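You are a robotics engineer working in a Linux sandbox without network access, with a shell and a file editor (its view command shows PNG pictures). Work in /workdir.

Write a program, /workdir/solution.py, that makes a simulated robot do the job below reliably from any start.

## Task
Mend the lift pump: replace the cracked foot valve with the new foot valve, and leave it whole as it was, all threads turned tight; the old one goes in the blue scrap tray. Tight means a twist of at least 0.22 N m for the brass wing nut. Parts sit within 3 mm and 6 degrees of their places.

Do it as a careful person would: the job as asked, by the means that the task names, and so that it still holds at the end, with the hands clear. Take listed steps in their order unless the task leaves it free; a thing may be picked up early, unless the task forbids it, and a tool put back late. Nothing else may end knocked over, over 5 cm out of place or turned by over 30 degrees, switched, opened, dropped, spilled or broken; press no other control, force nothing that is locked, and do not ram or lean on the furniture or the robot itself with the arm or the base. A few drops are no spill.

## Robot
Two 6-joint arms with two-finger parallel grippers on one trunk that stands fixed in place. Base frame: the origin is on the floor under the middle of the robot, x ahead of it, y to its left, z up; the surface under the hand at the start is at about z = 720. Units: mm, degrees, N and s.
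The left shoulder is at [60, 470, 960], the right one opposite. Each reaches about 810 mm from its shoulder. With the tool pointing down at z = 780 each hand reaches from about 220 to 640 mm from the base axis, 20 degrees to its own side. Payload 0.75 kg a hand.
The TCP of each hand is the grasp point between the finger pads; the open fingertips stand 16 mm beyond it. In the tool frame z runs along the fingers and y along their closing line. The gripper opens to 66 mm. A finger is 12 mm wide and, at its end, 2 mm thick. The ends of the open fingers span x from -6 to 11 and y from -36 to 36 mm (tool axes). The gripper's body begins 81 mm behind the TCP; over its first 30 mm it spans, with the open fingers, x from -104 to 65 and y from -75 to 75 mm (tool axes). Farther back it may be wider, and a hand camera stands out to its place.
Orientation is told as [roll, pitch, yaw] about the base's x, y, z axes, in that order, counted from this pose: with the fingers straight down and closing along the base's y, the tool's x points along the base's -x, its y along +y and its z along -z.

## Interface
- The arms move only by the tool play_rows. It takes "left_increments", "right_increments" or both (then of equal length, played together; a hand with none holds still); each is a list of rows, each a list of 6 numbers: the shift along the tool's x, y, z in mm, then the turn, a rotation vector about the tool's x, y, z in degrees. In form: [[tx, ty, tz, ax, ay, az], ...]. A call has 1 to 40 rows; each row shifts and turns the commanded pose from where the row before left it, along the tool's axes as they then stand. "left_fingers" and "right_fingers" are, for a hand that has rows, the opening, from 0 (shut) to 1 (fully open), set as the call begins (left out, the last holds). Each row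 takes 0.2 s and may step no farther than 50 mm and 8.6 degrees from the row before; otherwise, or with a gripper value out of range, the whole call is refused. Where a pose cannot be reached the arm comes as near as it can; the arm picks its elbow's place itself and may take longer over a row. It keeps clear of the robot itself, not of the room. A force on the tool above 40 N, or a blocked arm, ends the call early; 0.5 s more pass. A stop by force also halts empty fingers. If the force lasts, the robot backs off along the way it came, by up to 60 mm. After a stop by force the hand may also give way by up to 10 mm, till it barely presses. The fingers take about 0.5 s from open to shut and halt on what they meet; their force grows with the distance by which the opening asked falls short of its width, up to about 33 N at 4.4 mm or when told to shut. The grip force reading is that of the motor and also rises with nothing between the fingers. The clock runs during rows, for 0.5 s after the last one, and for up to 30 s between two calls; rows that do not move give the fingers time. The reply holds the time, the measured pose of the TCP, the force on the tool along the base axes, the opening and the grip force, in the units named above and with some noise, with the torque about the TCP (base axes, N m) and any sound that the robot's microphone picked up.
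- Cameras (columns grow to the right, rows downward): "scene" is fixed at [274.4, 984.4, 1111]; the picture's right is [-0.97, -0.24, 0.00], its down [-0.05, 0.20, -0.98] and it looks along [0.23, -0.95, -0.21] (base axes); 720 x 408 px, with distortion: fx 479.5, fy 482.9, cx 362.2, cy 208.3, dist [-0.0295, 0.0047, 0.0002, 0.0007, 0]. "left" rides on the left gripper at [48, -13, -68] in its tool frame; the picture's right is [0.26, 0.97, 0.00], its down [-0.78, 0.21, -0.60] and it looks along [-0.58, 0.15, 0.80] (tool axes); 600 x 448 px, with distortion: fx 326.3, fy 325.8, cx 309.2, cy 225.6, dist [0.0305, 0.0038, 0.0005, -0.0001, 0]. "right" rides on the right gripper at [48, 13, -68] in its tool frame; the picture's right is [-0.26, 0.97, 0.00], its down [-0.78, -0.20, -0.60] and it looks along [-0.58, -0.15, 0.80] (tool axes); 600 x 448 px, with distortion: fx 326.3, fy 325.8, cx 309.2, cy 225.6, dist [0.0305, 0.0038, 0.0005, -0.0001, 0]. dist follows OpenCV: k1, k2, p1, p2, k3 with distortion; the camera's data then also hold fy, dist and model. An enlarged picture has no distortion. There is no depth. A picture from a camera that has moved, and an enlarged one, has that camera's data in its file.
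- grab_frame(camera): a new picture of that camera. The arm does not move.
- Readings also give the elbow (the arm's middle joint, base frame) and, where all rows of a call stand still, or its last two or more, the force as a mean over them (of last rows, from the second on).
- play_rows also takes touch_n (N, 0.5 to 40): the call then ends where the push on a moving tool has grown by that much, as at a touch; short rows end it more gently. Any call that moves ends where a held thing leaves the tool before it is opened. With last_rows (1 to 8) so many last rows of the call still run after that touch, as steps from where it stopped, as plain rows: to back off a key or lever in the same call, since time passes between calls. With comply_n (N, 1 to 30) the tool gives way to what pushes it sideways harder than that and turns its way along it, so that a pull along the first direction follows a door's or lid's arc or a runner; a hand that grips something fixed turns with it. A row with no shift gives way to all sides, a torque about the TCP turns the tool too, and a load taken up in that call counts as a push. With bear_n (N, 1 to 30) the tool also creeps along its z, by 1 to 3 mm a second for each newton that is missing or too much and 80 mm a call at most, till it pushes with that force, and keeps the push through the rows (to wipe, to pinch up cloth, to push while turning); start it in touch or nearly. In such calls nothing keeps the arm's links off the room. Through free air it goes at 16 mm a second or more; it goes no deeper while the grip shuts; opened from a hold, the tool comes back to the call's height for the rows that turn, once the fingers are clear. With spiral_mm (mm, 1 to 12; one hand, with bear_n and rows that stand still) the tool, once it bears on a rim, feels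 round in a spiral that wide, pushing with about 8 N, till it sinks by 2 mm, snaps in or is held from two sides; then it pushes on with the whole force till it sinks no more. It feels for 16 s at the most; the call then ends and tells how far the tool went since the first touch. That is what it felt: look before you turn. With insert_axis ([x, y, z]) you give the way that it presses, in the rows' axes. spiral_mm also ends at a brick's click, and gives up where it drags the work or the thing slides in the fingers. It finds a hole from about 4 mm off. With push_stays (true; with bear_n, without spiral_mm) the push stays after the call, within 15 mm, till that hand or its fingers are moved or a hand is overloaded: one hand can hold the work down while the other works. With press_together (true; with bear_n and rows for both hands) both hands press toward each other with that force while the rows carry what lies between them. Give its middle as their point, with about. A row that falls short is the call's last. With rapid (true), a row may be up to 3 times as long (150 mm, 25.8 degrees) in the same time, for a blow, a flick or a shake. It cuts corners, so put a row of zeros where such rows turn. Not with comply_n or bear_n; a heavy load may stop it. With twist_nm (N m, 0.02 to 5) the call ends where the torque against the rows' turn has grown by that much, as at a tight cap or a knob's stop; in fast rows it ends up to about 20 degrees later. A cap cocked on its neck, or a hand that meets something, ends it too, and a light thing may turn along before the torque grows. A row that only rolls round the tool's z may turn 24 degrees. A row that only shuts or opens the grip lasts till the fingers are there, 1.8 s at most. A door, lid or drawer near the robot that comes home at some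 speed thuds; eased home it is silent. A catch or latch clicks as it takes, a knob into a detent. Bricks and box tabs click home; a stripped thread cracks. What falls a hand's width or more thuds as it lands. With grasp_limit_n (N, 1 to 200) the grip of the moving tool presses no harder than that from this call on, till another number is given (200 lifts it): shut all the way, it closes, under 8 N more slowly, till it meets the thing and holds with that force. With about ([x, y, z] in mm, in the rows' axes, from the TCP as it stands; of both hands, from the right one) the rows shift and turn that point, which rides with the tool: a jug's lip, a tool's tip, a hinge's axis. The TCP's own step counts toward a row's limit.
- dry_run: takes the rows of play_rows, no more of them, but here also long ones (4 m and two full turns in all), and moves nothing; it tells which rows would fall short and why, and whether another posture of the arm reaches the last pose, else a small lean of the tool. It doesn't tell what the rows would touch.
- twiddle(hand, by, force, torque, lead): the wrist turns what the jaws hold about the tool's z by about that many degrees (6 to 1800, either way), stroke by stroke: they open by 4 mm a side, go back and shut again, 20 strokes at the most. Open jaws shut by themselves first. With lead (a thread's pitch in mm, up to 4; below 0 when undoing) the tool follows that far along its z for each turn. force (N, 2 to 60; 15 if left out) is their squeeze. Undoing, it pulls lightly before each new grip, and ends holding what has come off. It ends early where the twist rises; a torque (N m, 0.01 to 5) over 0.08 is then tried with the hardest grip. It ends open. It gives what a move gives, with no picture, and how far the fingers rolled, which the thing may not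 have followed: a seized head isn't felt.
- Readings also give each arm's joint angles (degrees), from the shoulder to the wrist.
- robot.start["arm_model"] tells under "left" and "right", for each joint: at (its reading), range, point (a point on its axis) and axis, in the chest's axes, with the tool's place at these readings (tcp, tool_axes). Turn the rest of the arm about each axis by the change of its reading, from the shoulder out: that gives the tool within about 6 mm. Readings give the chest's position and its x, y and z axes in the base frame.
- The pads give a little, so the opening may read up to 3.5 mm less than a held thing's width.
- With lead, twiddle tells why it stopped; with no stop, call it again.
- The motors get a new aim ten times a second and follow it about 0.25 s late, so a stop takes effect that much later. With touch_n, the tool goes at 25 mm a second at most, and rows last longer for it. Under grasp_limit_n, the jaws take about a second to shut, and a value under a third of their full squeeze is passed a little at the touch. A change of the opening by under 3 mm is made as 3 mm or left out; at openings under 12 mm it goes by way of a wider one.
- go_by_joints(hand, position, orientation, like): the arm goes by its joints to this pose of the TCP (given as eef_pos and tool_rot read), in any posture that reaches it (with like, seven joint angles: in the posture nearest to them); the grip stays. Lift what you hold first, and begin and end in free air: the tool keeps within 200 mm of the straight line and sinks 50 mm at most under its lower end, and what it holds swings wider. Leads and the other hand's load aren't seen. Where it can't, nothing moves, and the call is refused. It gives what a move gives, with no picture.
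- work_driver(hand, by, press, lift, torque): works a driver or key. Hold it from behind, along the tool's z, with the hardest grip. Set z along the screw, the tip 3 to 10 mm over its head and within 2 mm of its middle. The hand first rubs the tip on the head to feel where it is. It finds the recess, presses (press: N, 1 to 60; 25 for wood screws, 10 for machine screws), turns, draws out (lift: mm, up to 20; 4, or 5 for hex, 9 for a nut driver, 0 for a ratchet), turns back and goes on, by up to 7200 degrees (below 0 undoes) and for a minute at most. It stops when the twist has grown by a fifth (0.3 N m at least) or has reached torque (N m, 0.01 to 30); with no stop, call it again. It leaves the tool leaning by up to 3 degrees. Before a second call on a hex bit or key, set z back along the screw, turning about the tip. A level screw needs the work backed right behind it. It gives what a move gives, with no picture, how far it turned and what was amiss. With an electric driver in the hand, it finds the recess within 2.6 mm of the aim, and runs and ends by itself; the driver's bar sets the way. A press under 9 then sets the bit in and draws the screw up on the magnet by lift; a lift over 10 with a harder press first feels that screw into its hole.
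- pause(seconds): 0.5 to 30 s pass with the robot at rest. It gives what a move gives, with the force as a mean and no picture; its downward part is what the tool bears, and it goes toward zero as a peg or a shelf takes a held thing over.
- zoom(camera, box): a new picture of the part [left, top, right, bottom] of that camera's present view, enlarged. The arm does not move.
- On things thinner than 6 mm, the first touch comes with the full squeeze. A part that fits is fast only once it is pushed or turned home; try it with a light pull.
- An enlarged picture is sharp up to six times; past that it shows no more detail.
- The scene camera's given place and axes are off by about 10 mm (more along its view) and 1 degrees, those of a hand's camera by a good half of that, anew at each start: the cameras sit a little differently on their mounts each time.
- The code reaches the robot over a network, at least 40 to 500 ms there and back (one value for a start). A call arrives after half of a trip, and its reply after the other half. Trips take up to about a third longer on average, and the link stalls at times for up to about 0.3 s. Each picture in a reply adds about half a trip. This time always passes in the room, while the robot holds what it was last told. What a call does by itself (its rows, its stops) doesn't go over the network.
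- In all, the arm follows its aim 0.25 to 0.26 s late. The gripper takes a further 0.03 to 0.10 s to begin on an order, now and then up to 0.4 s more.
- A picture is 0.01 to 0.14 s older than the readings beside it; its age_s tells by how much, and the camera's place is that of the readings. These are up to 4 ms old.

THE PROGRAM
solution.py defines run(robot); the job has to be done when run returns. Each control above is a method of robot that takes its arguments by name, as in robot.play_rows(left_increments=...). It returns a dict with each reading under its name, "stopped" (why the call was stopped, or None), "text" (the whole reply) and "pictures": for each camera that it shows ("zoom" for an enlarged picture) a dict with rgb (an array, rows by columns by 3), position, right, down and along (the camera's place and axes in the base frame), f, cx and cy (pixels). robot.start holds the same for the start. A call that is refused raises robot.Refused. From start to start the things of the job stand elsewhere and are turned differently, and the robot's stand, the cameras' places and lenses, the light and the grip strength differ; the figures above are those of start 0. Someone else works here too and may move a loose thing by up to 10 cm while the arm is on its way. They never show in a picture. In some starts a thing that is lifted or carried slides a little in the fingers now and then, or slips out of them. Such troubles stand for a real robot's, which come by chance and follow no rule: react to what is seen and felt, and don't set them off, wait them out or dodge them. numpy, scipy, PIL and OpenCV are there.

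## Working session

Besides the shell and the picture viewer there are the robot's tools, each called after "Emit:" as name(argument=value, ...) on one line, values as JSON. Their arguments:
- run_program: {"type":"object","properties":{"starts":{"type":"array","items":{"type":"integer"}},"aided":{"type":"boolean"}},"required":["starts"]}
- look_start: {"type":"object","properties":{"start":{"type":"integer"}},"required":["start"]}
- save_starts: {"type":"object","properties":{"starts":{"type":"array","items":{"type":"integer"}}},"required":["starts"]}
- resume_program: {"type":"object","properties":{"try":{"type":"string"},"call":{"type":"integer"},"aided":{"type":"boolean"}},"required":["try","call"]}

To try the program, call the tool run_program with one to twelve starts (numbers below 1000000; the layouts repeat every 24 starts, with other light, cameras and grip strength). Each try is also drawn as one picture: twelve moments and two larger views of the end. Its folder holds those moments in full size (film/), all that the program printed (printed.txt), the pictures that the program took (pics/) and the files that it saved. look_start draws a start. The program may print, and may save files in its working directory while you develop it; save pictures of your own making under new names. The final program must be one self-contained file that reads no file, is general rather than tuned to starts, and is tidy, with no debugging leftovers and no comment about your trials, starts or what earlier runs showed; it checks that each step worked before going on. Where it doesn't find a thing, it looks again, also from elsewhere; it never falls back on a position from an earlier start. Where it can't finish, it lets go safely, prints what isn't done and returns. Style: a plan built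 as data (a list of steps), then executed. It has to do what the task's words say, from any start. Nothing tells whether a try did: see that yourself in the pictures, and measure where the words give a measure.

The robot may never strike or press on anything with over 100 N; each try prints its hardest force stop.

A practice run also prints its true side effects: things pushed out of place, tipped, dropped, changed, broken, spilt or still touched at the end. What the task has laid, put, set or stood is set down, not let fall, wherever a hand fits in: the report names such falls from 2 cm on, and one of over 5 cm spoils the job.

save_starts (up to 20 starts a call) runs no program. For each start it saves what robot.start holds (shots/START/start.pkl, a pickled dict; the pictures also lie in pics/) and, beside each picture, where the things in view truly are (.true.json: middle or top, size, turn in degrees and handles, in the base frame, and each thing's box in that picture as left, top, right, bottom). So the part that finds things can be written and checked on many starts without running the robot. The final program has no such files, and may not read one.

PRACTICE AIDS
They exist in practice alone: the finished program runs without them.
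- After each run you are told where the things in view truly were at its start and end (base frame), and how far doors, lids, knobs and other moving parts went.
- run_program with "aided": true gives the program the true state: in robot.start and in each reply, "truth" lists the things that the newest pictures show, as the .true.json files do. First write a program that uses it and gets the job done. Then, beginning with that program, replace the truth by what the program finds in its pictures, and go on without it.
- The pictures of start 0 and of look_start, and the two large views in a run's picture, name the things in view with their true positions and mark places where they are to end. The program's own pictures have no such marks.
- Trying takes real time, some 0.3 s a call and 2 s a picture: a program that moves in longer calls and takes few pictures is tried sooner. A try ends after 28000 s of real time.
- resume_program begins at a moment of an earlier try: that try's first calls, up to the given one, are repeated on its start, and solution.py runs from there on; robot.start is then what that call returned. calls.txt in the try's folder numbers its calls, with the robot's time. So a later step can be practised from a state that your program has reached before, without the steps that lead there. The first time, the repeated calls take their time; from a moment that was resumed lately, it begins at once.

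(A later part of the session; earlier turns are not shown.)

```bash
cd /workdir; for s in 106 107 111; do grep -A3 "LOOK.*survey" runs/051_start$s/log.txt | grep -v "^--\|t=\|plunger \[" | cut -c1-170 | sed 's/cam \[[^]]*\]//' | tail -8; echo; done
```

```text
        truth pump barrel [-160.   -4.] z [  0. 100.] yaw 52.0 tilt 0
[551] LOOK spot<sight<survey<gather ['base']  {'barrel': (88, 36), 'plunger': (36, 6), 'base': (192, 150)} 3.1s
        truth pump barrel [-160.   -4.] z [  0. 100.] yaw 52.0 tilt 0
[551] LOOK spot<sight<survey<gather ['base']  {'barrel': (101, 60), 'plunger': (43, 1), 'base': (291, 252)} 3.1s
        truth pump barrel [-160.   -4.] z [  0. 100.] yaw 52.0 tilt 0
[551] LOOK spot<sight<survey<gather ['base']  {'barrel': (81, 36), 'plunger': (32, 5), 'base': (280, 246)} 3.0s
        truth pump barrel [-160.   -4.] z [  0. 100.] yaw 52.0 tilt 0
TROUBLE 8 Trouble('the pictures of the barrel do not agree')

        truth pump barrel [-23.   0.] z [ 40. 140.] yaw 0.0 tilt 0
[368] LOOK spot<sight<survey<gather ['base']  {'barrel': (67, 16), 'plunger': (15, 6), 'base': (286, 238)} 3.6s
        truth pump barrel [-23.   0.] z [ 40. 140.] yaw 0.0 tilt 0
[368] LOOK spot<sight<survey<gather ['base']  {'barrel': (54, 11), 'plunger': (6, 4), 'base': (290, 243)} 3.2s
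        truth pump barrel [-23.   0.] z [ 40. 140.] yaw 0.0 tilt 0
[368] LOOK spot<sight<survey<gather ['base']  {'barrel': (65, 14), 'plunger': (36, 9), 'base': (318, 243)} 3.3s
        truth pump barrel [-23.   0.] z [ 40. 140.] yaw 0.0 tilt 0
TROUBLE 7 Trouble('the pictures of the barrel do not agree')

        truth pump barrel [-158.  -15.] z [  0. 100.] yaw 37.0 tilt 0
[603] LOOK spot<sight<survey<gather ['base']  {'barrel': (90, 36), 'plunger': (36, 6), 'base': (200, 143)} 2.9s
        truth pump barrel [-158.  -15.] z [  0. 100.] yaw 37.0 tilt 0
[603] LOOK spot<sight<survey<gather ['base']  {'barrel': (96, 43), 'plunger': (35, 3), 'base': (280, 222)} 3.0s
        truth pump barrel [-158.  -15.] z [  0. 100.] yaw 37.0 tilt 0
[603] LOOK spot<sight<survey<gather ['base']  {'barrel': (90, 28), 'plunger': (33, 14), 'base': (288, 222)} 3.0s
        truth pump barrel [-158.  -15.] z [  0. 100.] yaw 37.0 tilt 0
TROUBLE 8 Trouble('the pictures of the barrel do not agree')
```

```bash
cd /workdir && ls && wc -l src/*.py
```

```text
__pycache__
base.py
build.sh
cams0.pkl
dev.py
dimfit.py
dims.py
e1.py
e2.py
ed.py
final_048.py
final_050.py
fl.py
hooks.py
k1.py
k2.py
kin.py
lg.sh
lib.py
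ln.sh
mk.sh
model.py
mont.py
mv.py
old_arm.py
old_work.py
p40.py
p41.py
p42.py
p43.py
p50.py
p51.py
p52.py
pics
plan.py
plot.py
pm.py
rp.py
runs
scen.py
shots
sl.py
sm.sh
smoke.py
solution.py
src
src_026
src_030
src_033
src_035b
src_036
src_039
src_046
src_048
src_049
st.sh
start0
t1.py
t10.py
t11.py
t12.py
t2.py
t3.py
t4.py
t5.py
t6.py
t7.py
t8.py
t9.py
tab.py
tr.py
v
vis.py
w1.py
w2.py
w3.py
w4.py
w5.py
w6.py
w7.py
x1.py
x2.py
x3.py
x4.py
x5.py
x6.py
y1.py
y2.py
y3.py
z1.py
z2.py
z3.py
z4.py
z5.py
z6.py
z7.py
z8.py
z9.py
   191 src/a_geom.py
   110 src/b_model.py
   170 src/c_view.py
   123 src/d_find.py
   336 src/e_arm.py
   206 src/f_bench.py
   448 src/g_hand.py
   153 src/h_falls.py
   453 src/i_job.py
  2190 total
```

```bash
cd /workdir && cat src/a_geom.py src/b_model.py
```

```text
import re
from typing import NamedTuple

import cv2
import numpy as np
from scipy.spatial import ConvexHull
from scipy.spatial.transform import Rotation as Rot

# ---------------------------------------------------------------- poses (4 x 4; mm and degrees)

DOWN = np.diag([-1.0, 1.0, -1.0, 1.0])


def pose(shift=(0, 0, 0), turn=(0, 0, 0)):
    T = np.eye(4)
    T[:3, :3] = Rot.from_rotvec(turn, degrees=True).as_matrix()
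    T[:3, 3] = shift
    return T


def nudge(x):
    return pose(x[:3], x[3:6])


def upright(x, y, z, yaw=0.0):
    return pose((x, y, z), (0, 0, yaw))


def inv(T):
    out = np.eye(4)
    out[:3, :3] = T[:3, :3].T
    out[:3, 3] = -T[:3, :3].T @ T[:3, 3]
    return out


def apply(T, points):
    return np.asarray(points, float) @ T[:3, :3].T + T[:3, 3]


def turn_of(T):
    return Rot.from_matrix(T[:3, :3]).as_rotvec(degrees=True)


def six(T):
    return np.r_[T[:3, 3], turn_of(T)]


def yaw_of(T):
    """Heading of the y axis, counted from the world's y; good for parts and for the tool."""
    return np.degrees(np.arctan2(-T[0, 1], T[1, 1]))


def lean_of(T):
    return np.degrees(np.arccos(min(1.0, abs(T[2, 2]))))


def leans(T):
    return lean_of(T) > 4


def swing_of(T):
    """The turn that leans the tool from straight down to this pose."""
    axis = np.cross((0, 0, -1), T[:3, 2])
    return axis * lean_of(T) / (norm(axis) + 1e-12)


def tilt_of(T):
    return np.degrees(np.arccos(np.clip(T[2, 2], -1, 1)))


def wrap(angle, period=360.0):
    return (angle + period / 2) % period - period / 2


def shifted(T, shift):
    return pose(shift) @ T


def raised(T, height):
    return shifted(T, (0, 0, height))


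def gap(T, goal):
    return np.r_[goal[:3, 3] - T[:3, 3], turn_of(goal @ inv(T))]


def norm(v):
    return np.linalg.norm(v, axis=-1)


def ramp(x, low, high):
    return np.clip((x - low) / (high - low), 0, 1)


# ---------------------------------------------------------------- shapes

NONE, WOOD, GREEN, BRASS, RED, STEEL, LEATHER, BLUE, DARK, PAPER = range(10)
GREYS = (NONE, STEEL, PAPER)


class Hull:
    """A convex lump of one paint. One painted NONE is a hole in the other lumps of its part."""

    def __init__(self, points, paint, traced=True):
        self.points, self.paint, self.traced = np.asarray(points, float), paint, traced
        hull = ConvexHull(self.points)
        planes, face = np.unique(np.round(hull.equations, 5) + 0.0, axis=0, return_inverse=True)
        self.normals, self.offsets = planes[:, :3], -planes[:, 3]
        self.middle = (self.points.min(0) + self.points.max(0)) / 2
        self.radius = norm(self.points - self.middle).max()
        edges = np.array([(*np.delete(hull.simplices[i], k), face[i], face[j])
                          for i, near in enumerate(hull.neighbors) for k, j in enumerate(near) if j > i])
        bend = np.sum(self.normals[edges[:, 2]] * self.normals[edges[:, 3]], 1)
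        self.edges, self.sharp = edges[bend < 0.99999], bend[bend < 0.99999] < 0.8

    def span(self, eye, rays):
        """Distances at which unit rays from the eye enter and leave."""
        enter, leave = np.full(len(rays), np.inf), np.full(len(rays), -np.inf)
        to = self.middle - eye
        near = np.nonzero(to @ to - (rays @ to) ** 2 < self.radius ** 2)[0]
        slope = rays[near] @ self.normals.T
        t = (self.offsets - self.normals @ eye) / np.where(np.abs(slope) < 1e-12, 1e-12, slope)
        enter[near] = np.where(slope < 0, t, 0).max(1, initial=0)
        leave[near] = np.where(slope >= 0, t, 1e9).min(1, initial=1e9)
        return enter, leave

    def distance(self, points):
        """How far, at the least, the nearest of the points lies outside."""
        near = points[norm(points - self.middle) < self.radius + 40]
        return (near @ self.normals.T - self.offsets).max(1).min(initial=40.0)

    def outline(self, eye):
        """The edges that can show as lines from the eye, as pairs of point numbers."""
        front = (self.normals @ eye > self.offsets)[self.edges[:, 2:]]
        shown = (front[:, 0] != front[:, 1]) | (self.sharp & (front[:, 0] | (self.paint == NONE)))
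        return self.edges[shown, :2]


def ring(r, z, at=(0, 0), n=48):
    a = np.arange(n) * 2 * np.pi / n
    r *= 2 / (1 + np.cos(np.pi / n))
    return np.c_[at[0] + r * np.cos(a), at[1] + r * np.sin(a), np.full(n, z)]


def turned(profile, paint, at=(0, 0), n=48, traced=True):
    return Hull(np.vstack([ring(r, z, at, n) for r, z in profile]), paint, traced)


def drum(r, z0, z1, paint, at=(0, 0), n=48, traced=True):
    return turned([(r, z0), (r, z1)], paint, at, n, traced)


def prism(corners, z0, z1, paint, traced=True):
    return Hull([(x, y, z) for x, y in corners for z in (z0, z1)], paint, traced)


def box(xs, ys, zs, paint=DARK, traced=True):
    return prism([(x, y) for x in xs for y in ys], *zs, paint, traced)


def rounded(half_x, half_y, r, z):
    return np.vstack([ring(r, z, (sx * (half_x - r), sy * (half_y - r)), 16) for sx in (1, -1) for sy in (1, -1)])


def pipe(a, b, r, paint, traced=True):
    R = Rot.align_vectors([np.subtract(b, a)], [[0, 0, 1]])[0].as_matrix()
    return Hull(np.vstack([ring(r, 0, n=24) @ R.T + end for end in (a, b)]), paint, traced)


def skin(hulls):
    """Points a few mm apart along the edges of a shape."""
    points = np.vstack([np.linspace(a, b, 2 + int(norm(a - b) / 4))
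                        for h in hulls if h.paint != NONE for a, b in h.points[h.edges[:, :2]]])
    return points[np.unique(np.round(points / 4), axis=0, return_index=True)[1]]


def cast(bodies, rays):
    """Depth, paint and body number of the first hit of each ray; bodies are (hulls, pose in the camera)."""
    depth, paint, who = np.full(len(rays), np.inf), np.zeros(len(rays), int), np.full(len(rays), -1)
    for i, (hulls, T) in enumerate(bodies):
        eye, local = inv(T)[:3, 3], rays @ T[:3, :3]
        holes = [h.span(eye, local) for h in hulls if h.paint == NONE]
        for h in hulls:
            if h.paint == NONE:
                continue
            enter, leave = h.span(eye, local)
            for hole_in, hole_out in holes + holes[-2::-1]:
                enter = np.where((hole_in <= enter + 0.05) & (enter < hole_out), hole_out, enter)
            hit = (enter < leave - 0.05) & (enter < depth)
            depth[hit], paint[hit], who[hit] = enter[hit], h.paint, i
    return depth, paint, who


# ---------------------------------------------------------------- the pump's parts
# The world frame is the pump's: origin on the table under its axis, the spout toward -x, the tie rods on y.
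# A part's own origin is the middle of its underside.

TABLE_Z = 720.0
ROD_Y, ROD_TOP, PLUNGER_STROKE = 52.0, 162.0, 59.0
PITCH, THREAD_TOP = 1.25, 159.4
PLATE, PLATE_TOP, FOOT = np.array([65.0, 100.0]), 20.0, 38.0
HEAD, HEAD_TOP = np.array([29.0, 65.0]), 12.0
TRAY, TRAY_FLOOR = np.array([47.0, 62.0]), 4.0
SIDES = (1, -1)


def base_shape():
    """The wooden plate with its label, the foot with its inlet pipe, and the tie rods on their lugs."""
    plate = [(sx * (PLATE[0] - chamfer), sy * (PLATE[1] - chamfer), z) for sx in SIDES for sy in SIDES
             for chamfer, z in ((0, 0), (0, PLATE_TOP - 1.5), (1.5, PLATE_TOP))]
    lugs = [np.vstack([ring(9, z, (0, side * ROD_Y), 24) for z in (20, 32)]
                      + [(x, side * 28, z) for x in (-22, 22) for z in (20, 32)]) for side in SIDES]
    return [Hull(plate, WOOD), box((-63.3, -41), (-50.3, 10), (19, 20.1), PAPER),
            drum(FOOT, 20, 48.5, GREEN), drum(29.5, 36, 48.5, NONE), pipe((35, 0, 30), (85, 0, 30), 7, BRASS, traced=False),
            *[Hull(lug, GREEN, traced=False) for lug in lugs],
            *[turned([(3.9, 32), (3.9, ROD_TOP - 0.3), (3.6, ROD_TOP)], STEEL, (0, side * ROD_Y), 24) for side in SIDES]]


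def valve_shape(disc, boss):
    return [drum(27, 0, 4, disc), turned([(11, 4), (11, 21.5), (9.5, 23)], boss, n=32)]


def barrel_shape():
    elbow = pose((-52.1, 0, 61.3))
    spout = [apply(elbow @ pose(turn=(0, -bend - 90, 0)), ring(7.85, on, (10.3, 0), 24))
             for bend, on in ((0, -26.1), (0, 0), (30, 0), (60, 0), (60, 14))]
    return [drum(28, 0, 100, GREEN), drum(23, 0, 100, NONE), pipe((-26, 0, 71.6), (-32.5, 0, 71.6), 9.2, GREEN),
            *[Hull(np.vstack(pair), GREEN) for pair in zip(spout, spout[1:])]]


def head_shape():
    web = [(-8, -ROD_Y), (8, -ROD_Y), (28.2, 0), (8, ROD_Y), (-8, ROD_Y), (-28.2, 0)]
    return [drum(28.8, 0, 12, GREEN), *[drum(12.9, 0, 12, GREEN, (0, side * ROD_Y), 32) for side in SIDES],
            prism(web, 0.6, 11.4, GREEN), drum(12.9, 12, 24, BRASS, n=32), drum(5.7, 0, 24, NONE, n=24),
            *[drum(4.5, 0, 12, NONE, (0, side * ROD_Y), 24) for side in SIDES]]


def nut_shape():
    wing = [(8, 2), (8, 12), (12.4, 25), (19.6, 25), (22, 17.8), (18.1, 10), (12, 2)]
    return [drum(9.45, 0, 12.9, BRASS, n=32), drum(4.2, 0, 12.9, NONE, n=24),
            *[Hull([(x, side * y, z) for x in (-2.2, 2.2) for y, z in wing], BRASS) for side in SIDES]]


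def tray_shape():
    label = box((-50.2, -49), (-36, 36), (2, 25), PAPER)
    return [Hull(np.vstack([rounded(*TRAY, 11, 0), *(rounded(*TRAY + 3, 14, z) for z in (4, 28))]), BLUE),
            Hull(np.vstack([rounded(*TRAY, 11, z) for z in (TRAY_FLOOR, 28)]), NONE), label]


SHAPES = {
    "base": base_shape(),
    "old valve": valve_shape(DARK, GREEN),
    "new valve": valve_shape(LEATHER, BRASS),
    "barrel": barrel_shape(),
    "plunger": [drum(22.5, 0, 22, LEATHER), turned([(5, 22), (5, 129.5), (3.5, 131)], STEEL, n=24)],
    "head": head_shape(),
    "left nut": nut_shape(),
    "right nut": nut_shape(),
    "knob": [drum(11.9, 0, 16, RED), turned([(11.9, 16), (17.9, 19.5), (17.9, 31.2), (10.6, 37)], RED)],
    "tray": tray_shape(),
}
SKINS = {name: skin(hulls) for name, hulls in SHAPES.items()}
BOUNDS = {name: box(*zip(points.min(0), points.max(0))) for name, points in SKINS.items()}
SEATS = {"base": np.eye(4), "old valve": upright(0, 0, 36), "new valve": upright(0, 0, 36), "barrel": upright(0, 0, 40),
         "plunger": upright(0, 0, 59), "head": upright(0, 0, 140), "left nut": upright(0, ROD_Y, 152),
         "right nut": upright(0, -ROD_Y, 152), "knob": upright(0, 0, 174)}
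ON_BARREL = {name: inv(SEATS["barrel"]) @ SEATS[name] for name in ("head", "plunger")}

# The fingertips stand 16 mm beyond the TCP, and their middle lies a little toward the camera.
TIP = np.array([3.5, 0.0, 16.0])
FULL_OPENING = 66.0


def finger_shape(side):
    def section(up):
        return [(x, side * y, 16 - up) for x in (-1.44 - 0.37 * up, 8.46 + 0.2 * up)
                for y in (-0.2 + 0.1 * up, 1.6 + 0.43 * up)]
    knuckle = [(14 + 15 * np.cos(a), side * y, -47 + 15 * np.sin(a))
               for a in np.arange(12) * np.pi / 6 for y in (8, 25)]
    return [Hull(section(0) + section(48), DARK),
            Hull(knuckle + section(48) + [(-30, side * 8, -55), (-30, side * 28, -55)], DARK, traced=False),
            box((-16, 21), (side * 8, side * 28), (-75, -58), traced=False)]


FINGERS = {side: finger_shape(side) for side in SIDES}


def hand_shape(camera_side):
    """The hand behind its fingers: rail, motor, wrist, a bracket with its housing, and the camera on its stalk."""
    return [box((-19, 20), (-76, 76), (-98, -73)), box((-36, 18), (-19, 19), (-130, -86)),
            box((-40, 22), (-32, 32), (-240, -126)),
            Hull([(x, y, z) for x, z in ((-36, -86), (-72, -113), (-72, -135), (-36, -135)) for y in (-17, 17)], DARK),
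            Hull([(x, y, z) for x, z in ((-68, -113), (-106, -94), (-122, -118), (-80, -138)) for y in (-25, 25)], DARK),
            box((20, 66), (3 * camera_side, 23 * camera_side), (-97, -74))]


HANDS = {"left": hand_shape(-1), "right": hand_shape(1)}


def finger_bodies(mount, opening):
    return [(FINGERS[s], inv(mount) @ pose((0, s * opening / 2, 0))) for s in SIDES]
```

```bash
cd /workdir && cat src/c_view.py src/d_find.py
```

```text
# ---------------------------------------------------------------- pictures

def paint_maps(image):
    """How much each pixel looks like each paint, after taking out the colour cast."""
    log, light = np.log(image + 6), image.mean(2)
    rg, gb = log[..., 0] - log[..., 1], log[..., 1] - log[..., 2]
    pale = (light > np.percentile(light, 60)) & (np.abs(rg) < 0.35) & (np.abs(gb) < 0.35)
    if pale.sum() > 200:
        rg, gb = rg - np.median(rg[pale]), gb - np.median(gb[pale])
    light = light / np.percentile(light, 85)
    grey = ramp(np.hypot(rg, gb), 0.3, 0.16)
    maps = np.zeros((10, *light.shape), np.float32)
    maps[GREEN] = ramp(rg, -0.12, -0.35) * ramp(gb, -0.12, 0.02)
    maps[BLUE] = ramp(gb, -0.15, -0.4) * ramp(rg, -0.05, -0.25)
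    maps[RED] = ramp(rg - gb, 0.3, 0.6) * ramp(rg, 0.25, 0.6)
    maps[BRASS] = ramp(gb, 0.2, 0.5) * ramp(gb - rg, 0.1, 0.35) * ramp(rg, -0.1, 0.05)
    maps[WOOD] = ramp(rg, 0.12, 0.35) * ramp(rg - gb, 0.6, 0.35) * ramp(rg - gb, -0.3, -0.1)
    maps[LEATHER] = ramp(rg, 0.12, 0.3) * ramp(gb, 0.12, 0.35)
    maps[DARK] = grey * ramp(light, 0.55, 0.4)
    maps[PAPER] = grey * ramp(light, 0.4, 0.6)
    maps[STEEL] = 0.3 * grey
    maps[NONE] = 0.4 * grey * ramp(light, 0.45, 0.7)
    return maps


class View:
    """A picture without distortion, its paint maps and the camera pose that came with it."""

    def __init__(self, picture):
        self.focal = np.array([picture["f"], picture.get("fy", picture["f"])], float)
        self.centre = np.array([picture["cx"], picture["cy"]], float)
        self.rgb = np.ascontiguousarray(picture["rgb"])
        self.size = np.array(self.rgb.shape[1::-1])
        if picture.get("dist") is not None:
            K = np.vstack([np.c_[np.diag(self.focal), self.centre], [0, 0, 1]])
            grid = cv2.initUndistortRectifyMap(K, np.array(picture["dist"], float), None, K,
                                               self.rgb.shape[1::-1], cv2.CV_32FC1)
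            self.rgb = cv2.remap(self.rgb, *grid, cv2.INTER_CUBIC, borderMode=cv2.BORDER_REPLICATE)
        axes = np.array([picture["right"], picture["down"], picture["along"]], float).T
        self.given = pose(picture["position"], Rot.from_matrix(axes).as_rotvec(degrees=True))
        self.image = cv2.GaussianBlur(self.rgb.astype(np.float32), (0, 0), 0.6)
        self.maps = paint_maps(self.image)

    def project(self, points):
        return points[..., :2] / np.maximum(points[..., 2:], 1) * self.focal + self.centre

    def rays(self, pixels):
        rays = np.c_[(pixels - self.centre) / self.focal, np.ones(len(pixels))]
        return rays / norm(rays)[:, None]

    def inside(self, pixels, margin=5):
        return np.all((pixels > margin) & (pixels < self.size - 1 - margin), -1)


def sample(image, pixels):
    pixels = pixels.astype(np.float32)
    return cv2.remap(image, pixels[..., 0], pixels[..., 1], cv2.INTER_LINEAR, borderMode=cv2.BORDER_REPLICATE)


class Outline:
    """Points along the lines where the first `traced` bodies should show a change of paint."""

    def __init__(self, view, bodies, traced, spacing=4.0):
        found = [np.zeros((0, 7))]
        for i, (hulls, T) in enumerate(bodies[:traced]):
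            eye = inv(T)[:3, 3]
            for h in hulls:
                if not h.traced:
                    continue
                a, b = h.points[h.outline(eye).T]
                length = norm(view.project(apply(T, a)) - view.project(apply(T, b))).clip(1e-6, 1500) / spacing
                run = np.r_[0, np.cumsum(length)]
                at = np.arange(0.5, run[-1])
                k = np.searchsorted(run, at) - 1
                along = (b - a)[k]
                found.append(np.c_[a[k] + along * ((at - run[k]) / length[k])[:, None],
                                   along / norm(along)[:, None], np.full(len(k), i)])
        found = np.vstack(found)
        self.points, self.who = found[:, :3], found[:, 6].astype(int)
        seen = self.placed(bodies)
        pixels = view.project(seen)
        across = (view.project(self.placed(bodies, 0.1 * found[:, 3:6])) - pixels)[:, ::-1] * [1, -1]
        across /= norm(across)[:, None] + 1e-9
        k = np.nonzero((seen[:, 2] > 15) & view.inside(pixels))[0]
        probes = np.vstack([pixels[k] + d * across[k] for d in (0, -0.4, 0.4, -2, 2)])
        depth, paint, _ = (a.reshape(5, -1) for a in cast(bodies, view.rays(probes)))
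        far = norm(seen[k])
        clear = ((depth[0] > far - 0.6) & (depth[1:3].min(0) < far + 4)
                 & (paint[1] != paint[2]) & (paint[1] == paint[3]) & (paint[2] == paint[4]))
        k = k[clear]
        self.points, self.who, self.pixels, self.across = self.points[k], self.who[k], pixels[k], across[k]
        self.before, self.after = paint[1][clear], paint[2][clear]
        self.view, self.targets, self.matched = view, self.pixels, np.zeros(len(k), bool)

    def placed(self, bodies, offset=0.0):
        T = np.array([T for _, T in bodies])[self.who]
        return np.einsum("nij,nj->ni", T[:, :3, :3], self.points + offset) + T[:, :3, 3]

    def match(self, reach):
        """Seeks, across each line, the place where the picture shows the expected change; between greys, any change."""
        t = np.arange(-reach - 3, reach + 3.01, 0.5)
        path = self.pixels[:, None] + t[None, :, None] * self.across[:, None]
        likeness = np.zeros(path.shape[:2], np.float32)
        for paint in set(self.before) | set(self.after):
            sign = (self.before == paint) * 1.0 - (self.after == paint)
            likeness += sign[:, None] * sample(self.view.maps[paint], path)
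        n = len(t) - 12
        change = sum(likeness[:, 6 - j:6 - j + n] - likeness[:, 6 + j:6 + j + n] for j in range(2, 7)) / 5
        colour = sample(self.view.image, path)
        step = norm(colour[:, 7:7 + n] - colour[:, 5:5 + n])
        both_grey = np.isin(self.before, GREYS) & np.isin(self.after, GREYS)
        change[both_grey] = ramp(step[both_grey], 3, 25)
        peak = np.zeros(step.shape, bool)
        peak[:, 1:-1] = (step[:, 1:-1] >= step[:, :-2]) & (step[:, 1:-1] > step[:, 2:])
        merit = peak * change.clip(0, 1) * np.sqrt(step) * np.exp(-0.5 * (t[6:-6] / reach) ** 2)
        i, j = np.arange(len(step)), merit.argmax(1).clip(1, n - 2)
        left, top, right = step[i, j - 1], step[i, j], step[i, j + 1]
        offset = t[6 + j] + 0.25 * np.clip((left - right) / np.minimum(left - 2 * top + right, -1e-3), -1, 1)
        self.targets = self.pixels + offset[:, None] * self.across
        self.matched = peak[i, j] & (change[i, j] > 0.25) & (top > 1.5)

    def misses(self, bodies):
        return np.sum((self.view.project(self.placed(bodies)) - self.targets) * self.across, 1)


class Fit:
    """Moves bodies till their outlines lie on the picture's.

    place(x) gives the bodies for the unknowns x, which are scaled so that each is 0 +- 1 beforehand.
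    """

    def __init__(self, view, place, traced, x, reaches):
        self.x, self.cov = np.array(x, float), np.eye(len(x))
        for reach in reaches:
            self.outline = line = Outline(view, place(self.x), traced, 4.0 if reach < 10 else 6.0)
            if len(line.who) < 8:
                break
            line.match(reach)
            miss = line.misses(place(self.x))
            J = np.array([line.misses(place(self.x + d)) - miss for d in np.eye(len(x)) * 1e-3]).T * 1e3
            move = np.zeros(len(x))
            for scale in reach * np.array([0.6, 0.45, 0.35, 0.25]):
                weight = line.matched / (1 + ((miss + J @ move) / scale) ** 2) / max(1.5, scale) ** 2
                self.cov = np.linalg.inv(J.T @ (J * weight[:, None]) + np.eye(len(x)))
                move = -self.cov @ (J.T @ (weight * miss) + self.x)
            self.x = self.x + move
        self.bodies = place(self.x)
        slack = np.maximum(1.3, 0.35 * view.focal[0] / line.placed(self.bodies)[:, 2])
        self.hits = line.matched & (np.abs(line.misses(self.bodies)) < slack)

    def count(self, bodies=None):
        """How many points of these bodies were looked for, and how many were found."""
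        own = np.ones(len(self.hits), bool) if bodies is None else np.isin(self.outline.who, bodies)
        return int(own.sum()), int(self.hits[own].sum())

    def share(self, bodies=None):
        sought, found = self.count(bodies)
        return found / (sought + 5)

    def merit(self, bodies=None):
        sought, found = self.count(bodies)
        return found - 0.6 * (sought - found)

    def shows(self, bodies=None, share=0.45):
        return self.count(bodies)[1] >= 15 and self.share(bodies) > share

    def lacks(self, bodies):
        return self.count(bodies)[0] >= 40 and self.share(bodies) < 0.3


# ---------------------------------------------------------------- finding things in a picture

def dots(r, z, paint, weight, n=8):
    return [(*point, paint, weight / n) for point in ring(r, z, n=n)]


# Where, about a thing's axis, its paints should (+) and should not (-) show, however it is turned.
MARKS = {
    "pump": [*(d for z in (50, 80, 110, 140) for d in dots(12, z, GREEN, 0.25, 4)), *dots(6, 197, RED, 0.6, 4),
             *dots(56, 20, WOOD, 0.7, 12), *dots(130, 90, GREEN, -0.7), *dots(130, 0, WOOD, -0.4)],
    "barrel": [*dots(10, 45, GREEN, 0.3), *dots(28, 45, GREEN, 0.4, 12), *dots(46, 45, GREEN, 0.5, 16),
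               *dots(115, 45, GREEN, -1, 12)],
    "head": [*dots(9, 24, BRASS, 0.5), *dots(22, 12, GREEN, 0.7), *dots(85, 6, GREEN, -1, 12)],
    "new valve": [*dots(4, 20, BRASS, 0.5), *dots(16, 10, LEATHER, 0.7), *dots(16, 10, WOOD, -0.3),
                  *dots(42, 4, LEATHER, -1, 12), *dots(42, 4, WOOD, 0.7, 12)],
    "old valve": [*dots(4, 20, GREEN, 0.5), *dots(16, 10, DARK, 0.7), *dots(42, 4, DARK, -1, 12)],
    "nut": [*dots(6, 9, BRASS, 1), *dots(22, 4, LEATHER, -0.6, 12), *dots(22, 4, WOOD, 0.5, 12), *dots(34, 9, BRASS, -1, 12)],
    "knob": [*dots(8, 22, RED, 1), *dots(38, 22, RED, -1, 12)],
    "tray": [*dots(20, 15, BLUE, 0.4), *dots(42, 15, BLUE, 0.6), *dots(100, 15, BLUE, -1, 12)],
}

# How a loose part can rest: the headings worth trying when it stands, and its tilts and spins when it has fallen.
HEADINGS = {"barrel": range(0, 360, 30), "head": range(-90, 90, 30), "valve": [0], "nut": range(0, 180, 30), "knob": [0],
            "tray": range(0, 360, 30)}
FALLS = {"knob": [(73, 0), (90, 0), (180, 0)], "valve": [(133, 0), (180, 0)], "barrel": [(90, 92), (90, -92)],
         "nut": [(44, 90), (90, 19), (90, -19), (121, 0), (180, 0)]}

# Poses in the barrel's frame that the plunger, which can tip about its piston, and the head on its rod may have.
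TIPPINGS = [np.eye(4), *(pose((0, 0, 30), turn) @ upright(0, 0, -30) for turn in ring(12, 0, n=6))]
PERCHES = {"plunger": [T @ ON_BARREL["plunger"] for T in TIPPINGS],
           "head": [T @ upright(0, 0, 7, yaw) @ ON_BARREL["head"] for T in TIPPINGS for yaw in HEADINGS["head"]]}


def kind_of(name):
    return name.split()[-1]


def middle_of(name, T):
    return apply(T, (0, 0, BOUNDS[name].middle[2]))


def resting(name, T, place):
    """A part's pose, shifted so that its middle is over a place and its lowest point is at that height."""
    return shifted(T, np.subtract(place, (*middle_of(name, T)[:2], apply(T, SKINS[name])[:, 2].min())))


def rests(name, place):
    """Poses that a part may have at a place."""
    kind = kind_of(name)
    turns = [upright(0, 0, 0, heading) @ pose(turn=(0, tilt, 0)) @ upright(0, 0, 0, spin)
             for tilt, spin in [(0, 0), *FALLS.get(kind, ())]
             for heading in (range(0, 360, 36) if tilt % 180 else HEADINGS[kind])]
    return [resting(name, T, place) for T in turns]


def stands(T):
    return tilt_of(T) < 25


def spots(view, camera, marks, middle, reach, step, shown=1.0):
    """The three places on the table, best first, where the colours of the shown pixels suit the marks."""
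    run = np.arange(-reach, reach + 1, step)
    x, y = np.meshgrid(middle[0] + run, middle[1] + run)
    seen = apply(inv(camera), np.stack([x, y, 0 * x], -1))
    score, maps = np.zeros(x.shape, np.float32), view.maps * shown
    for *offset, paint, weight in marks:
        pixels = view.project(seen + np.array(offset) @ camera[:3, :3]).clip(-9, 2000)
        score += weight * sample(maps[paint], pixels) * view.inside(pixels, 0)
    score = cv2.GaussianBlur(score, (0, 0), 1.0)
    peaks = np.argwhere((score >= cv2.dilate(score, np.ones((9, 9)))) & (score > 0.2))
    return [(x[i, j], y[i, j]) for i, j in sorted(peaks, key=lambda p: -score[p[0], p[1]])[:3]]


def narrowing(view, distance, error):
    """How far, round by round, to seek edges that are at first off by about this many mm."""
    first = float(np.clip(error * view.focal[0] / distance, 4, 40))
    return [*np.geomspace(first, 2.5, 2 + int(np.log(first / 2.5) / 0.4)), 2]


def find_mount(views, nominal):
    """Where the camera sits on the hand, and how surely, from both fingers' outline at several openings; or None."""
    mount, root = nominal, np.diag([5, 5, 9, 0.45, 0.45, 0.45])
    starts = [np.array([x, 0, z, 0, 0, 0]) for x in (0, -1.3, 1.3) for z in (0, -1.2, 1.2)]

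    def worse_finger(fit):
        return min(fit.share([0]), fit.share([1]))

    for view, opening in views:
        def place(x):
            return finger_bodies(mount @ nudge(root @ x), opening)

        fit = max((Fit(view, place, 2, x, narrowing(view, 80, 9)) for x in starts), key=worse_finger)
        if worse_finger(fit) < 0.4:
            return None
        mount, root, starts = mount @ nudge(root @ fit.x), root @ np.linalg.cholesky(fit.cov), starts[:1]
    return mount, root @ root.T


WHOLE_PUMP = ["base", "barrel", "head", "knob"]


def find_pump(view, camera, doubt, middle, reach, yaws):
    """The best fit of the whole pump to a picture whose camera is off by about `doubt`, or None."""
    best, spread = None, np.r_[doubt, 15, 15, 15]
    for x0, y0 in spots(view, camera, MARKS["pump"], middle, reach, 6):
        reaches = narrowing(view, norm(camera[:3, 3] - (x0, y0, 80)), 24)
        for yaw in yaws:
            def pump(x, start=upright(x0, y0, 0, yaw)):
                return start @ upright(*(x * spread)[6:8], 0, x[8] * spread[8])

            def place(x):
                T = inv(camera @ nudge(x[:6] * spread[:6])) @ pump(x)
                return [(SHAPES[name], T @ SEATS[name]) for name in WHOLE_PUMP]

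            fit = Fit(view, place, len(WHOLE_PUMP), np.zeros(9), reaches)
            fit.pump, fit.camera = pump(fit.x), camera @ nudge(fit.x[:6] * spread[:6])
            if fit.count()[1] > 50 and (best is None or fit.merit() > best.merit()):
                best = fit
        if best and best.share() > 0.6:
            break
    return best if best and best.share() > 0.45 else None
```

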